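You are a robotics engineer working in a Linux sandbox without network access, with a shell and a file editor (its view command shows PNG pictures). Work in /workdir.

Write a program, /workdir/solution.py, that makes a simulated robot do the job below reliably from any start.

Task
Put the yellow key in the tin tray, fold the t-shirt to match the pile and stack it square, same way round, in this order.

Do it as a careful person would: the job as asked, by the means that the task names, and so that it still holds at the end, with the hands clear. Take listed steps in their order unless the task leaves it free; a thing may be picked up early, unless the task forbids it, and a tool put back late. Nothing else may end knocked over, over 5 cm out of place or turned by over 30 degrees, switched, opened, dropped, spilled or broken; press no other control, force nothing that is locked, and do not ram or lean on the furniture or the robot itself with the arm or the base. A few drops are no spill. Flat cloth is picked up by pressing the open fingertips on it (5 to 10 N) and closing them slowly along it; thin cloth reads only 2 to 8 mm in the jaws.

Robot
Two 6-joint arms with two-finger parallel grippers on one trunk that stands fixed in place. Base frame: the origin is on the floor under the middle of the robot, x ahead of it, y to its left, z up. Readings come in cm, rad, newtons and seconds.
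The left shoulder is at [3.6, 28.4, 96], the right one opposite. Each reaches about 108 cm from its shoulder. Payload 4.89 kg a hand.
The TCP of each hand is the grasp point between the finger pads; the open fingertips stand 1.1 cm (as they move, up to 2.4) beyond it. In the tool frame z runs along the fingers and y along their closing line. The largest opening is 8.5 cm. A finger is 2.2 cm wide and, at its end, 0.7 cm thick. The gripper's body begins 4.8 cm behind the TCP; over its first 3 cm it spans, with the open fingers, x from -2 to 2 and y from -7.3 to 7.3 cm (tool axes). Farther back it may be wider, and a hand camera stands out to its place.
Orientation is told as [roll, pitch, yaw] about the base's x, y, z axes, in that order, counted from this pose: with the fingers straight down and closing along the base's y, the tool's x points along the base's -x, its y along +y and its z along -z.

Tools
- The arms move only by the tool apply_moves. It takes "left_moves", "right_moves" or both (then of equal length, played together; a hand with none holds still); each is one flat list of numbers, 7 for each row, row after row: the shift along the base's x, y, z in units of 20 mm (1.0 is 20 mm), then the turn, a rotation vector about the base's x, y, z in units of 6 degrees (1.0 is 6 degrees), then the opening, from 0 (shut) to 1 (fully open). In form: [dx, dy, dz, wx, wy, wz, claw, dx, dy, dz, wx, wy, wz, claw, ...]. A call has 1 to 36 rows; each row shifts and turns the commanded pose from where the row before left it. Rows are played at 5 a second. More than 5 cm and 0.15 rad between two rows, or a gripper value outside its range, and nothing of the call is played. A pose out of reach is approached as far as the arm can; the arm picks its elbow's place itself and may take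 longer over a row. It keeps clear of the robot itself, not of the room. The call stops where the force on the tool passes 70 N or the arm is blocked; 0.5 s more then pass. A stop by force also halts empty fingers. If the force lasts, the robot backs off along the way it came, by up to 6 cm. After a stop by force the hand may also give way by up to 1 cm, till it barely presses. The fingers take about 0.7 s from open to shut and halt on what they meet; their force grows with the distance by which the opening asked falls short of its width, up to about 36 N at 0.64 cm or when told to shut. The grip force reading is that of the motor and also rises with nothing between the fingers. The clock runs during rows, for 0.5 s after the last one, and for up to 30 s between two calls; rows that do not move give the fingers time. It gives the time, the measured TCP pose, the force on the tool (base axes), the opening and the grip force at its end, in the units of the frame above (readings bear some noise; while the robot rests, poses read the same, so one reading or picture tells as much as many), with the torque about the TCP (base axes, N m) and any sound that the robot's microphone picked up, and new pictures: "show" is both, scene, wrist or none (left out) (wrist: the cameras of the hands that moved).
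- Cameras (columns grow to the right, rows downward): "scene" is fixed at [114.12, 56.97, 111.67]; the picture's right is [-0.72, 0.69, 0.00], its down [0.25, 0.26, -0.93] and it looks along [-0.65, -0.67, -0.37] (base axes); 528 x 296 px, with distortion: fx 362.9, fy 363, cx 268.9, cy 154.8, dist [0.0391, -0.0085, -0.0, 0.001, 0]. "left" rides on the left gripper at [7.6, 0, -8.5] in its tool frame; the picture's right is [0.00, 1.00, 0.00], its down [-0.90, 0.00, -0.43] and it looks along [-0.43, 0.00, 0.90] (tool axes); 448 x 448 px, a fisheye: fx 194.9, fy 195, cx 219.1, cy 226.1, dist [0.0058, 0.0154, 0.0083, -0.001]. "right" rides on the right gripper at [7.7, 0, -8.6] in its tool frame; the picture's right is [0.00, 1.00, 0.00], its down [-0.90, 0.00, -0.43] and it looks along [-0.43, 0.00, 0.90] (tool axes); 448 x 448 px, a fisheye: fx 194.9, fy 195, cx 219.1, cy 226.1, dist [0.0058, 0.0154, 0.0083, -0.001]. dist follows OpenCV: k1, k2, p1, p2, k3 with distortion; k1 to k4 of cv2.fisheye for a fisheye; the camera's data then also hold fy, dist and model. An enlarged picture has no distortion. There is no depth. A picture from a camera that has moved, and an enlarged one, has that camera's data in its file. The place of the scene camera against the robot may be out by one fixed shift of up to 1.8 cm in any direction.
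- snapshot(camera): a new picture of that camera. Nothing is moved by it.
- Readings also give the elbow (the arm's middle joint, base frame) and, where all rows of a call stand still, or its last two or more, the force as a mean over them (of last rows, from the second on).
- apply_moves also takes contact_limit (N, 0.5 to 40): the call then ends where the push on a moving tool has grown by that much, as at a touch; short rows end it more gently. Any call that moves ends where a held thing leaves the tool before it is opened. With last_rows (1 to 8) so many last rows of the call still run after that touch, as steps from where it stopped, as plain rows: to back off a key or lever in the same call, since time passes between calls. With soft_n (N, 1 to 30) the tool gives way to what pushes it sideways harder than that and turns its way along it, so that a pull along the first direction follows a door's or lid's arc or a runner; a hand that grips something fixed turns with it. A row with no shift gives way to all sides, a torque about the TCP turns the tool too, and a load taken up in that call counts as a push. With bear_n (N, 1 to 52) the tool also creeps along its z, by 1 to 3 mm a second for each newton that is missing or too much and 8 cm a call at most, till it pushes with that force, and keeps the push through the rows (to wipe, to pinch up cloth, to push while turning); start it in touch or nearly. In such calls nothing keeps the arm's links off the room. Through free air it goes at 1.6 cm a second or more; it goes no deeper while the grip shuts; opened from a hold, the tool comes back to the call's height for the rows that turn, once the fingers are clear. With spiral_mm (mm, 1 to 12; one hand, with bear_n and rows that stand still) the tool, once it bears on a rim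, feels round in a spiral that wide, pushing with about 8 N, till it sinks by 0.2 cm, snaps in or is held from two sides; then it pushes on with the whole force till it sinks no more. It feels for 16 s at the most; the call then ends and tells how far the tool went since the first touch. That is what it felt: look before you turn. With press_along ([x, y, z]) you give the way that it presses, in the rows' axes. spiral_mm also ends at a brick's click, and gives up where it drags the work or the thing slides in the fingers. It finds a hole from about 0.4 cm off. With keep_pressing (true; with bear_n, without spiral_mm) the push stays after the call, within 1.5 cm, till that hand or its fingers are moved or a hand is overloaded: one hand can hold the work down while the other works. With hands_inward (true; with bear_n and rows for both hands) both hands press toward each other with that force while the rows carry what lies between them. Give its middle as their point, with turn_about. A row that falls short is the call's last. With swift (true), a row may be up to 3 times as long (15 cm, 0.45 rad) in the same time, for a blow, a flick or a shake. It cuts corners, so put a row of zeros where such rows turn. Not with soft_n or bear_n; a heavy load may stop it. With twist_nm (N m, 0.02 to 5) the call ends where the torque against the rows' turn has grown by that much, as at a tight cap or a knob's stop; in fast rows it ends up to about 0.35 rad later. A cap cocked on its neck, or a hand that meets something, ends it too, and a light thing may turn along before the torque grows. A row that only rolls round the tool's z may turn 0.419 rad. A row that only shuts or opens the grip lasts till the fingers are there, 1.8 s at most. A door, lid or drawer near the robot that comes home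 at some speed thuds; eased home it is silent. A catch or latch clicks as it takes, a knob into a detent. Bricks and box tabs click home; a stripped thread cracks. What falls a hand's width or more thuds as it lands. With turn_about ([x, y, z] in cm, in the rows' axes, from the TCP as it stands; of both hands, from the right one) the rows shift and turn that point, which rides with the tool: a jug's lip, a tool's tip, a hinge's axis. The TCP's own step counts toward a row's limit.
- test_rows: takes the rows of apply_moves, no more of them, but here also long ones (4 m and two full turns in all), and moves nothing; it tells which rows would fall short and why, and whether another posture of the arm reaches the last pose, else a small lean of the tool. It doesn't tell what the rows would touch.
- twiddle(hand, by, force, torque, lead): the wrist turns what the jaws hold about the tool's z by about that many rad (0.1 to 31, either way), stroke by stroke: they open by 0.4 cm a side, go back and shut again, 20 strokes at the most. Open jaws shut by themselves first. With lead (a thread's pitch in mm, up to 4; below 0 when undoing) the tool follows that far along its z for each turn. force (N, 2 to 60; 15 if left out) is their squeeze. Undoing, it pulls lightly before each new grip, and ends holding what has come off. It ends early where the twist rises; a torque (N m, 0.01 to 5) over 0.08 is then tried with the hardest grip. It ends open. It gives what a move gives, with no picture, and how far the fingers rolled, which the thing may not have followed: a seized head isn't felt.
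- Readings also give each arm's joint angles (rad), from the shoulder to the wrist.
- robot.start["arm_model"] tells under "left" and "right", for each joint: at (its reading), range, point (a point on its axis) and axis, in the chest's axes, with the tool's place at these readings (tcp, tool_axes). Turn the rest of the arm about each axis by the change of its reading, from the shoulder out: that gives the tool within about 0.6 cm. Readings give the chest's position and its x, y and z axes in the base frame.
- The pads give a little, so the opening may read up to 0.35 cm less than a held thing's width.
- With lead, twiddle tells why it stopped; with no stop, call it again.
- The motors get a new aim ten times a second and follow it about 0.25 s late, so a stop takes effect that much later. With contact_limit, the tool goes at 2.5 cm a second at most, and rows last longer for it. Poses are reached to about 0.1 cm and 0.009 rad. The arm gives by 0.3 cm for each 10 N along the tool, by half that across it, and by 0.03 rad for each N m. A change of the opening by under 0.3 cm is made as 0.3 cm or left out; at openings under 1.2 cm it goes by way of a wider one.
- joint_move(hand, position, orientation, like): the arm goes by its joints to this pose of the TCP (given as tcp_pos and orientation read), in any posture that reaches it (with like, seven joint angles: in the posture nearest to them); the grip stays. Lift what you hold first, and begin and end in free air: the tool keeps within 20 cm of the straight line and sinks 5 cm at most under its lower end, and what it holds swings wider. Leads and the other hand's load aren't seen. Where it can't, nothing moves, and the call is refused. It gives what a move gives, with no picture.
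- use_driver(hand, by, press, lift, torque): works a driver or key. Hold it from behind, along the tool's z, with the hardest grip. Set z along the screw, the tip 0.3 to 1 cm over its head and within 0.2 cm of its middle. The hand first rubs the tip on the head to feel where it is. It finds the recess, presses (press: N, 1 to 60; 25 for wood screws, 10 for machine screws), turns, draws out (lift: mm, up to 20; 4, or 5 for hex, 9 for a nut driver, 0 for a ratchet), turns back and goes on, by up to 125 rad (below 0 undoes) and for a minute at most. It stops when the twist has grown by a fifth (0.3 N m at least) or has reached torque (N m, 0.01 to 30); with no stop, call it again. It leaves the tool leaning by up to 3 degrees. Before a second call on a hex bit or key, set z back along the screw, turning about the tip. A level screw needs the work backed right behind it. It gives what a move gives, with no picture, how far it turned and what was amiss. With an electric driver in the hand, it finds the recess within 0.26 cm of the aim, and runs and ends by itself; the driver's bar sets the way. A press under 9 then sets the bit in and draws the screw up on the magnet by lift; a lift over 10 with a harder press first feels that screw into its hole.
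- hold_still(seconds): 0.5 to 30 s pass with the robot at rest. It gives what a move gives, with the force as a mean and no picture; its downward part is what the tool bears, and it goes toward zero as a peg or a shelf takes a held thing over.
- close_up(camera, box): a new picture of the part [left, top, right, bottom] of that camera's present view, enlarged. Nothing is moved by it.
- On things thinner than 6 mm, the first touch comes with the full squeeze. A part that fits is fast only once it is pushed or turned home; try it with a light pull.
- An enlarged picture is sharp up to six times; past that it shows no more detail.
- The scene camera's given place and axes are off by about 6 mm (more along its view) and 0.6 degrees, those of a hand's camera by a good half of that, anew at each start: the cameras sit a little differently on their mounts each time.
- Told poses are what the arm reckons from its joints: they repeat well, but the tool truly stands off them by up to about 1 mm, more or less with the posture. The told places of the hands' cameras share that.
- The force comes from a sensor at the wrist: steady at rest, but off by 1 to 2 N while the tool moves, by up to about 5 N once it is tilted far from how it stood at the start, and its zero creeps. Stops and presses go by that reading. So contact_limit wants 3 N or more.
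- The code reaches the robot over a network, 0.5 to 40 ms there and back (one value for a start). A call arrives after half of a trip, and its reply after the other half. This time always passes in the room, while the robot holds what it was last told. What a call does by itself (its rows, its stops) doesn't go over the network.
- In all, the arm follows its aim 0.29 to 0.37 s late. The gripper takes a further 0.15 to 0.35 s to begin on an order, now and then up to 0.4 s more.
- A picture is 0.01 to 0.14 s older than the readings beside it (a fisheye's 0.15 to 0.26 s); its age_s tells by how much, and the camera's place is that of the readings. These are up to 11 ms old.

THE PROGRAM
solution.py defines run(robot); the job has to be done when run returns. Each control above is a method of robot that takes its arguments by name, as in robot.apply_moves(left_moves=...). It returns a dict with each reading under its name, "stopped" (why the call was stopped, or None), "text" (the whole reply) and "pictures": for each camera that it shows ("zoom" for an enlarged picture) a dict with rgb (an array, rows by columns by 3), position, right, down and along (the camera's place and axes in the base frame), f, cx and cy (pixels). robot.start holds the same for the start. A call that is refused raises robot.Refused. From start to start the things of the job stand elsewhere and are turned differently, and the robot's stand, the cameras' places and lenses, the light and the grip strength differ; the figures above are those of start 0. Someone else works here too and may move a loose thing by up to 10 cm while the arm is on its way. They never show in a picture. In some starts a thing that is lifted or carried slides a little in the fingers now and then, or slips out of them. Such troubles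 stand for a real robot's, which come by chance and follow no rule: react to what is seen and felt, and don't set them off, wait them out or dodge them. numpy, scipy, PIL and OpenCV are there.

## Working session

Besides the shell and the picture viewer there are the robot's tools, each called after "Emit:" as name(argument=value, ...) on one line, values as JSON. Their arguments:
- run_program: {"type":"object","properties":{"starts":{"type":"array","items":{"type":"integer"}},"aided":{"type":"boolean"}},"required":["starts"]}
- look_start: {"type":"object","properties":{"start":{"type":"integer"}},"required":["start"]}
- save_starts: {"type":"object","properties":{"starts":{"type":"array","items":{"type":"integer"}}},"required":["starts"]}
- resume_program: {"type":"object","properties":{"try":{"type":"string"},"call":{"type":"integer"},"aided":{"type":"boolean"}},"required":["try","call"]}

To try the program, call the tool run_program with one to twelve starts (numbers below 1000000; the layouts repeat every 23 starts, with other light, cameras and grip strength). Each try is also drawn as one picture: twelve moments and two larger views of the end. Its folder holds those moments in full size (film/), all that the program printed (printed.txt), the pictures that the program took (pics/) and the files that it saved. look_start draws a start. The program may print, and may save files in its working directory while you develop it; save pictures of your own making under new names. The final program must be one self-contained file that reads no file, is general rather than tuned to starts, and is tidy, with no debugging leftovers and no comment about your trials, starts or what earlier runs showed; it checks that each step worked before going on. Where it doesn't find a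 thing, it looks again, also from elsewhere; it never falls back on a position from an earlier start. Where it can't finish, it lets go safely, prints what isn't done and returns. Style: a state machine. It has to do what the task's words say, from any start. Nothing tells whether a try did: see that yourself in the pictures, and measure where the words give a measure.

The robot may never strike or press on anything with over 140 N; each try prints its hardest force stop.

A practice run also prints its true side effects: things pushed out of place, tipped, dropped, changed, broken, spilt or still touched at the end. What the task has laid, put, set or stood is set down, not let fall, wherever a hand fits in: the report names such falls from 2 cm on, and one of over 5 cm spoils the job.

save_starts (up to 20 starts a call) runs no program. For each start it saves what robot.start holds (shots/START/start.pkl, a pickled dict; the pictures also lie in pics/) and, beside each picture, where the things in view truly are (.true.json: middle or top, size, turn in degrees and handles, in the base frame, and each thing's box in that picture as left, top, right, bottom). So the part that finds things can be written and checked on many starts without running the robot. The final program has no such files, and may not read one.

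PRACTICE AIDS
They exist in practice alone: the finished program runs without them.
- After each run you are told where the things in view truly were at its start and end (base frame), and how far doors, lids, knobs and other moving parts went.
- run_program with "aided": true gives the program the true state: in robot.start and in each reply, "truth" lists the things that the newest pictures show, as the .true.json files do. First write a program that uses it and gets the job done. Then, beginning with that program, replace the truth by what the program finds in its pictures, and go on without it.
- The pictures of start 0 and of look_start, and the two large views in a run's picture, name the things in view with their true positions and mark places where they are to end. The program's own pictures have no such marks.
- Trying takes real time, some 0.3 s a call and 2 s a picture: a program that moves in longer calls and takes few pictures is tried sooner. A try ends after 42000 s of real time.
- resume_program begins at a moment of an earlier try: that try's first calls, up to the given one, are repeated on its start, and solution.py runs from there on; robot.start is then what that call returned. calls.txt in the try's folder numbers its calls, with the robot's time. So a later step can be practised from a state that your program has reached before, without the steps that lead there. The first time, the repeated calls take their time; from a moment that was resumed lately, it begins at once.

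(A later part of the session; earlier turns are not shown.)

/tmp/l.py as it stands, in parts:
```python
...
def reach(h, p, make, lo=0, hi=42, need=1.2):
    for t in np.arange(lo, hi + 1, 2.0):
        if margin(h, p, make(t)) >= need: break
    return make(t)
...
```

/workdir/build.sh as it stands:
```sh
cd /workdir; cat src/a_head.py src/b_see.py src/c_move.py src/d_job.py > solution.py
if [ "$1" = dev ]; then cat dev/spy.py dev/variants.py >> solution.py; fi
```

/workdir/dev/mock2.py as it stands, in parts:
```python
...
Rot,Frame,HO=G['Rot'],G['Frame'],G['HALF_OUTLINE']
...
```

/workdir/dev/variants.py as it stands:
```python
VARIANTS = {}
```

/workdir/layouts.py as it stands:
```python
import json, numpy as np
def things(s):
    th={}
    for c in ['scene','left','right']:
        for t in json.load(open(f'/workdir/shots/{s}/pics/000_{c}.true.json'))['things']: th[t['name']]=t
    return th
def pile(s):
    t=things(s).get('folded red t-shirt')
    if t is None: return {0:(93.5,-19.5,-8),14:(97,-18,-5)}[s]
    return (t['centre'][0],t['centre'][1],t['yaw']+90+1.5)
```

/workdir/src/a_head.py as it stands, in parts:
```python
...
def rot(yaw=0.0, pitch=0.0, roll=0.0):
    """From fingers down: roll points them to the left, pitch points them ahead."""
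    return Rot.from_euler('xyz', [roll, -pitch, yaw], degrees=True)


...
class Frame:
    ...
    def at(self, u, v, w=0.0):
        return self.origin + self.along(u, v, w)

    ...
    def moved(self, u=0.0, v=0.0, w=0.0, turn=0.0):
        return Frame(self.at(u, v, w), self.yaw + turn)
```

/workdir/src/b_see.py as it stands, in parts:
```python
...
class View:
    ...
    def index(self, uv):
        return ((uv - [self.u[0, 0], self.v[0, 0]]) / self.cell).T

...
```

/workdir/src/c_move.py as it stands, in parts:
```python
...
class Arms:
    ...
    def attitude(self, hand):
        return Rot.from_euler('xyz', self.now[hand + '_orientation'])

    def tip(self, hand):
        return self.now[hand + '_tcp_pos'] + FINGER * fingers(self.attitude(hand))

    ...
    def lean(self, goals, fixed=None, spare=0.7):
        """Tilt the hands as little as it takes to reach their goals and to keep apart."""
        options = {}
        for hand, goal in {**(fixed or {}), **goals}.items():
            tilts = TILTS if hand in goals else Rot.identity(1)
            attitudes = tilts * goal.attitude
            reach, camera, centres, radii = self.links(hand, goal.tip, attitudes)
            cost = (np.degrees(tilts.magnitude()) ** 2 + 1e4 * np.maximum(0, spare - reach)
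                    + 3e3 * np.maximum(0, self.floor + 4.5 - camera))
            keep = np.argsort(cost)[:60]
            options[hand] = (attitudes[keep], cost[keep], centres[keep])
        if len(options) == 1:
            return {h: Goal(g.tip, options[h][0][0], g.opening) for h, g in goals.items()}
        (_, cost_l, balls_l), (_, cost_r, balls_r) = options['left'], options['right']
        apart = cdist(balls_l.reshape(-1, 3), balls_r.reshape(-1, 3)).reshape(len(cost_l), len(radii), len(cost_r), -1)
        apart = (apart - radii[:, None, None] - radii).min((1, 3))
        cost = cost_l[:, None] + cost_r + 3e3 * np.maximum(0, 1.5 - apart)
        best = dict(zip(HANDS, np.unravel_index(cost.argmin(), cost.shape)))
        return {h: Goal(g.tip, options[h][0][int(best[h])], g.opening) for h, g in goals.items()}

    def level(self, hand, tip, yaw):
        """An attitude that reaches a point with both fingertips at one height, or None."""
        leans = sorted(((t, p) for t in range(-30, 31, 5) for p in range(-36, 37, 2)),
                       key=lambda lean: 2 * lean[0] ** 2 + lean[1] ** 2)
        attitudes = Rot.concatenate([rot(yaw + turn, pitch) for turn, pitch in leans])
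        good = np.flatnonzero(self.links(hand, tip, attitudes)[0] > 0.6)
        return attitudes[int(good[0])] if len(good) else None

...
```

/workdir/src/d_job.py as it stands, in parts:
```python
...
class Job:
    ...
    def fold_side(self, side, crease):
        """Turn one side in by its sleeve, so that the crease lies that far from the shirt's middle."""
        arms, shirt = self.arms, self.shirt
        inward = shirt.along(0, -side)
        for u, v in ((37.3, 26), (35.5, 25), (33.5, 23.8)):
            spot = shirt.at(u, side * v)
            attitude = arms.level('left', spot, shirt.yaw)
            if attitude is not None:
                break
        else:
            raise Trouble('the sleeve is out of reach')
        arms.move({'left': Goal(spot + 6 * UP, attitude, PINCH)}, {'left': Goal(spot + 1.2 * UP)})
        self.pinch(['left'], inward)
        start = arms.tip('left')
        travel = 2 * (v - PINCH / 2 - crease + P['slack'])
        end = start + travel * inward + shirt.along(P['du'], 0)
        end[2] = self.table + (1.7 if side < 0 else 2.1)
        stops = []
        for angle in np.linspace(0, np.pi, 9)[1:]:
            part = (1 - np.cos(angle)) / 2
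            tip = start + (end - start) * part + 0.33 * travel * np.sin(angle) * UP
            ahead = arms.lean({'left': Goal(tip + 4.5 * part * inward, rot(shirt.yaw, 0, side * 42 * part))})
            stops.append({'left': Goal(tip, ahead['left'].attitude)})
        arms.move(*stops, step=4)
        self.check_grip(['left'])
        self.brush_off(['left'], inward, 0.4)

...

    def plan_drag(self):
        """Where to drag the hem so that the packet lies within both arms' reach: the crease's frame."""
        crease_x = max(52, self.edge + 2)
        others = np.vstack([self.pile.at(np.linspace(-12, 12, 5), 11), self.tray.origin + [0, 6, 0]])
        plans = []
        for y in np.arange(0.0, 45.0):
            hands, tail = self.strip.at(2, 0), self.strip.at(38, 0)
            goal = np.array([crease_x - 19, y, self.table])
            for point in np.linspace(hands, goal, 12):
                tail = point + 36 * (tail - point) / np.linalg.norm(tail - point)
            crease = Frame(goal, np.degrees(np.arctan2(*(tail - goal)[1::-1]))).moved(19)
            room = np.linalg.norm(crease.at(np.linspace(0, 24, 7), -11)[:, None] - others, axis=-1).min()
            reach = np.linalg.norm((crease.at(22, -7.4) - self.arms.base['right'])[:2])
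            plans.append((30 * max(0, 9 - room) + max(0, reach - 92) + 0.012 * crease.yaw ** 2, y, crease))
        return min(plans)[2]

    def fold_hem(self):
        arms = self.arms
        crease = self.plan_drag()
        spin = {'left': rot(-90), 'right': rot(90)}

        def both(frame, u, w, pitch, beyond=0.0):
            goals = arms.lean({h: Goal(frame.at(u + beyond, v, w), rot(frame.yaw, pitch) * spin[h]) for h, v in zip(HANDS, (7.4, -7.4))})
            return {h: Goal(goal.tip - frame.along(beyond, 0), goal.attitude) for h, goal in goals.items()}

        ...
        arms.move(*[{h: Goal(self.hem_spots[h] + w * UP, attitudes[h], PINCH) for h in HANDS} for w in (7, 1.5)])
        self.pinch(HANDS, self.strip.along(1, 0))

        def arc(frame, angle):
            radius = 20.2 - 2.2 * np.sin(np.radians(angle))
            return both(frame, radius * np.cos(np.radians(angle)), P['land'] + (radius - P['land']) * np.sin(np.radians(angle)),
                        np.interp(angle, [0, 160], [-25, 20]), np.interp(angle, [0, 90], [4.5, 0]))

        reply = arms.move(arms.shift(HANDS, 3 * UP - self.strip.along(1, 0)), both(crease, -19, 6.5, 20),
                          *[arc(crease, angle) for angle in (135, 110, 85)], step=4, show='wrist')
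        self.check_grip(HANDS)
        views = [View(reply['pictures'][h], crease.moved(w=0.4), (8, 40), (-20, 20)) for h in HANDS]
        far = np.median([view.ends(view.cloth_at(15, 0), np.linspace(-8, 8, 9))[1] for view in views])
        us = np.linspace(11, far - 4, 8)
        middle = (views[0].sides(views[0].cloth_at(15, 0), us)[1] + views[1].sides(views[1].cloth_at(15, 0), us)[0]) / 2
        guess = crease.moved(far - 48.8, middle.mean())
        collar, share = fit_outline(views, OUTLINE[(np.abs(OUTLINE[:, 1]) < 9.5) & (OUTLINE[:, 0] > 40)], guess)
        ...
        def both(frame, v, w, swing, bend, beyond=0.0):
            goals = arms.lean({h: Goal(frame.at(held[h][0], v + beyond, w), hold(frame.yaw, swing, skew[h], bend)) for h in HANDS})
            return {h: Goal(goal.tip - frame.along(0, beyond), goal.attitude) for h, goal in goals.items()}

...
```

```bash
cd /workdir; python3 - <<'E'
s=open('src/d_job.py').read()
s=s.replace("rot(shirt.yaw, 0, side * 42 * part))})","rot(shirt.yaw + turn * (1 - part), 0, side * 42 * part))})")
s=s.replace("""        start = arms.tip('left')
""","""        start = arms.tip('left')
        turn = attitude.as_euler('xyz', degrees=True)[2] - shirt.yaw
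""")
s=s.replace("crease_x = max(52, self.edge + 2)","crease_x = max(52, self.edge + 2.5)").replace("goal = np.array([crease_x - 19, y, self.table])","goal = np.array([crease_x - 21, y, self.table])").replace("(tail - goal)[1::-1]))).moved(19)","(tail - goal)[1::-1]))).moved(21)").replace("both(crease, -19, 6.5, 20)","both(crease, -21, 6, 20)")
open('src/d_job.py','w').write(s)
E
sh build.sh dev; (python3 dev/mock2.py q 0 2 3 4 5 6 7 8 9 10 11 > /tmp/a.txt 2>&1 &  python3 dev/mock2.py q 12 13 14 15 16 17 18 19 20 21 22 > /tmp/b.txt 2>&1; wait); cat /tmp/a.txt /tmp/b.txt | sed "s/'//g; s/reach//g" | cut -c1-250
```

```text
0 t 92 {l: (0.2, 25), cam: (2.5, 23), j6: (83.2, 52), x: (35.9, 52), r: (0.8, 59), apart: (0.5, 81)} [start -11.999999999999963 short 0] packet [71. 22.  0.]
2 t 92 {l: (1.9, 41), cam: (9.3, 72), j6: (39.4, 52), x: (30.1, 52), r: (0.7, 59), apart: (2.0, 52)} [start -11.999999999999963 short 0] packet [66. 32. -0.]
3 t 90 {l: (1.1, 26), cam: (5.4, 55), j6: (20.6, 51), x: (30.6, 51), r: (0.7, 72), apart: (1.5, 51)} [start -11.999999999999963 short 0] packet [66. 40.  1.]
4 t 92 {l: (0.4, 20), cam: (8.7, 38), j6: (75.9, 52), x: (30.2, 52), r: (1.0, 73), apart: (2.5, 85)} [start -11.999999999999963 short 0] packet [66. 20. -0.]
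5 t 93 {l: (0.5, 33), cam: (5.9, 60), j6: (44.3, 53), x: (35.7, 53), r: (0.2, 45), apart: (1.9, 83)} [start -11.999999999999963 short 0] packet [71. 38.  1.]
6 t 92 {l: (0.8, 40), cam: (7.9, 56), j6: (39.2, 52), x: (30.7, 52), r: (0.7, 74), apart: (1.0, 82)} [start -11.999999999999963 short 0] packet [66. 33.  1.]
7 t 92 {l: (0.3, 32), cam: (7.3, 23), j6: (70.4, 52), x: (30.5, 52), r: (0.9, 85), apart: (1.0, 81)} [start -11.999999999999963 short 0] packet [66. 27.  2.]
8 t 92 {l: (0.6, 25), cam: (5.8, 25), j6: (58.4, 53), x: (35.6, 53), r: (0.7, 45), apart: (3.4, 71)} [start -11.999999999999963 short 0] packet [71. 33.  3.]
9 t 91 {l: (0.8, 40), cam: (7.9, 56), j6: (39.0, 52), x: (30.7, 52), r: (0.7, 60), apart: (1.9, 52)} [start -11.999999999999963 short 0] packet [66. 33.  0.]
10 t 92 {l: (0.4, 25), cam: (6.9, 24), j6: (66.8, 53), x: (35.6, 53), r: (0.8, 74), apart: (0.7, 82)} [start -11.999999999999963 short 0] packet [71. 26. -2.]
11 t 91 {l: (0.8, 25), cam: (7.4, 37), j6: (64.8, 52), x: (30.7, 52), r: (0.8, 84), apart: (3.0, 84)} [start -11.999999999999963 short 0] packet [66. 28.  1.]
12 t 94 {l: (0.6, 20), cam: (7.1, 57), j6: (35.3, 53), x: (30.7, 53), r: (0.8, 60), apart: (0.9, 83)} [start -11.999999999999963 short 0] packet [66. 34.  1.]
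13 t 94 {l: (0.4, 78), cam: (3.0, 36), j6: (62.6, 54), x: (41.0, 54), r: (0.1, 67), apart: (1.6, 84)} [start -6.999999999999963 short 3.5] packet [76. 25. -0.]
14 t 94 {l: (0.5, 38), cam: (3.9, 36), j6: (58.2, 53), x: (40.9, 53), r: (0.7, 60), apart: (0.7, 83)} [start -10.999999999999963 short 0] packet [76. 34.  0.]
15 t 91 {l: (0.1, 19), cam: (9.0, 37), j6: (71.1, 51), x: (30.2, 51), r: (0.7, 57), apart: (1.4, 80)} [start -11.999999999999963 short 0] packet [66. 25.  0.]
16 t 91 {l: (0.3, 19), cam: (8.8, 23), j6: (85.2, 52), x: (30.2, 52), r: (0.7, 72), apart: (1.6, 81)} [start -11.999999999999963 short 0] packet [66. 21. -0.]
17 t 92 {l: (0.6, 76), cam: (5.7, 23), j6: (81.0, 52), x: (30.8, 52), r: (0.7, 61), apart: (0.4, 82)} [start -4.999999999999963 short 5.5] packet [66. 19.  0.]
18 t 90 {l: (0.5, 17), cam: (6.1, 21), j6: (87.3, 56), x: (30.8, 50), r: (0.7, 79), apart: (0.8, 79)} [start -7.999999999999963 short 2.5] packet [66. 18. -0.]
19 t 91 {l: (0.4, 19), cam: (8.1, 22), j6: (69.0, 52), x: (30.8, 52), r: (0.7, 76), apart: (0.1, 81)} [start -11.999999999999963 short 0] packet [66. 25.  0.]
20 t 93 {l: (0.5, 25), cam: (3.0, 23), j6: (68.6, 52), x: (35.8, 52), r: (0.7, 76), apart: (2.7, 85)} [start -11.999999999999963 short 0] packet [71. 27. -1.]
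21 t 92 {l: (0.5, 20), cam: (8.5, 37), j6: (74.6, 52), x: (30.7, 52), r: (0.8, 58), apart: (0.6, 81)} [start -10.999999999999963 short 0] packet [66. 24. -0.]
22 t 93 {l: (0.3, 24), cam: (6.9, 23), j6: (79.0, 52), x: (30.2, 52), r: (0.7, 58), apart: (1.4, 82)} [start -11.999999999999963 short 0] packet [66. 23.  0.]
```

```bash
cd /workdir; sed -i 's/self.floor + 4.5 - camera/self.floor + 3 - camera/; s/for p in range(-36, 37, 2)/for p in range(-38, 39, 2)/' src/c_move.py; sh build.sh dev; python3 dev/mock2.py v 3 | sed 's/f=\[[^]]*\] //g; s/real=0 //; s/gf=[0-9.]*//g' | sed -n '/fold_hem/,/STATE stack/p' | cut -c1-330
```

```text
STATE fold_hem 42.699999999999996
  #26 t=46.6 l [56.9, 48.7, 77.8] o=[0, 0, -93] gap=3.6  | r [56.2, 34.0, 77.8] o=[0, 0, 87] gap=3.6   
  #27 t=47.7 l [56.9, 48.7, 76.3] o=[0, 0, -93] gap=3.6  STOP touch 
  #28 t=48.8 r [56.2, 34.0, 76.3] o=[0, 0, 87] gap=3.6  STOP touch 
  #29 t=50.7 l [56.9, 48.7, 76.1] o=[0, 0, -93] gap=0.3  | r [56.2, 34.0, 76.1] o=[0, 0, 87] gap=0.3   
  #30 t=54.8 l [54.1, 46.9, 94.2] o=[-1, 0, -89] gap=0.3  | r [54.2, 32.1, 94.2] o=[-3, 0, 91] gap=0.3   
crease Frame(origin=array([52.59564932, 39.42744531, 73.95      ]), yaw=np.float64(1.1663097069063502)) far 24.89999999999994 middle [-0.  -0.  -0.  -0.   0.1 -0.  -0.  -0. ] neck [24.4  0.1  0.4] yaw -0.7571385027112971 share 0.8636363636363636
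  #31 t=57.1 l [74.6, 47.3, 78.0] o=[-25, 0, -89] gap=0.3  | r [73.5, 31.1, 77.8] o=[-17, -32, 104] gap=0.3   
  #32 t=59.2 l [77.1, 47.4, 85.0] o=[-25, 0, -89] gap=2.2  | r [76.0, 31.2, 84.8] o=[-17, -32, 104] gap=2.2   
STATE see_packet 59.199999999999996
  #33 t=62.5 l [74.8, 39.7, 96.9] o=[0, -10, 0] gap=8.5  | r [89.8, -7.5, 100.5] o=[0, -10, 0] gap=8.5   
packet Frame(origin=array([66.32571626, 39.69796381, 73.95      ]), yaw=np.float64(1.2145384661495198)) [23.4 21. ] pile Frame(origin=array([82.66339147, -7.78334789, 77.6       ]), yaw=np.float64(-11.454818082353928)) [22.8 21. ]
STATE stack 62.49999999999999
```

```bash
cd /workdir; python3 - <<'E'
s=open('src/d_job.py').read()
a=s.index('    def plan_drag'); b=s.index('    def fold_hem')
s=s[:a]+'''    def plan_drag(self):
        """Where the crease will lie once the strip is dragged within both arms' reach."""
        hem, tail = self.strip.at(2, 0), self.strip.at(38, 0)
        goal = np.array([max(31, self.edge - 18.5), 0, self.table])
        goal[1] = min(tail[1], hem[1] + (goal[0] - hem[0]) * np.tan(np.radians(self.strip.yaw)))
        for point in np.linspace(hem, goal, 12):
            tail = point + 36 * (tail - point) / np.linalg.norm(tail - point)
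        return Frame(goal, np.degrees(np.arctan2(tail[1] - goal[1], tail[0] - goal[0]))).moved(21)

'''+s[b:]
open('src/d_job.py','w').write(s)
E
cat > dev/variants.py <<'E'
_K = {0: 52.24, 1: 58.86, 2: 58.89, 3: 64.94, 4: 52.18, 5: 51.52, 6: 71.66, 7: 62.47, 8: 54.27, 9: 56.26, 10: 52.04, 11: 58.61, 12: 55.62, 13: 59.6, 14: 54.5, 15: 52.9, 16: 70.47, 17: 59.05, 18: 69.14, 19: 63.41, 20: 51.1, 21: 57.36, 22: 54.62}
VARIANTS = {_K[s]: v for s, v in {
    1: dict(),
    7: dict(still=True, hem_in=1.3, advance=1.0),
    16: dict(still=True, alpha=12, lift=14),
    21: dict(hem_in=1.3, advance=1.0, lift=14),
    4: dict(still=True, du=2.2, gamma=45, advance=0.5),
    3: dict(du=2.2, hem_in=1.3, alpha=12),
    5: dict(still=True, hem_in=1.3, land=2.3),
    0: dict(land=2.3, advance=1.0),
    13: dict(still=True, advance=0.5),
    17: dict(still=True, hem_in=1.3, lift=3),
    10: dict(du=0.8, alpha=35, advance=0.5),
    12: dict(still=True, du=0.8, hem_in=1.3, alpha=35, lift=3),
}.items()}
E
sh build.sh dev; python3 dev/mock2.py q 5 13 20 | sed "s/'//g; s/reach//g" | cut -c1-250
```

```text
5 t 93 {l: (0.5, 33), cam: (5.6, 60), j6: (46.1, 54), x: (35.6, 54), r: (0.3, 52), apart: (1.9, 83)} [start -11.999999999999963 short 0] packet [71. 38.  2.]
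13 t 95 {l: (0.6, 26), cam: (3.0, 37), j6: (62.6, 46), x: (40.6, 54), r: (0.7, 60), apart: (1.6, 84)} [start -5.999999999999963 short 4.5] packet [76. 24.  3.]
20 t 93 {l: (0.2, 25), cam: (3.0, 23), j6: (72.7, 2), x: (34.6, 53), r: (0.8, 74), apart: (2.2, 72)} [start -11.999999999999963 short 0] packet [71. 23. 10.]
```

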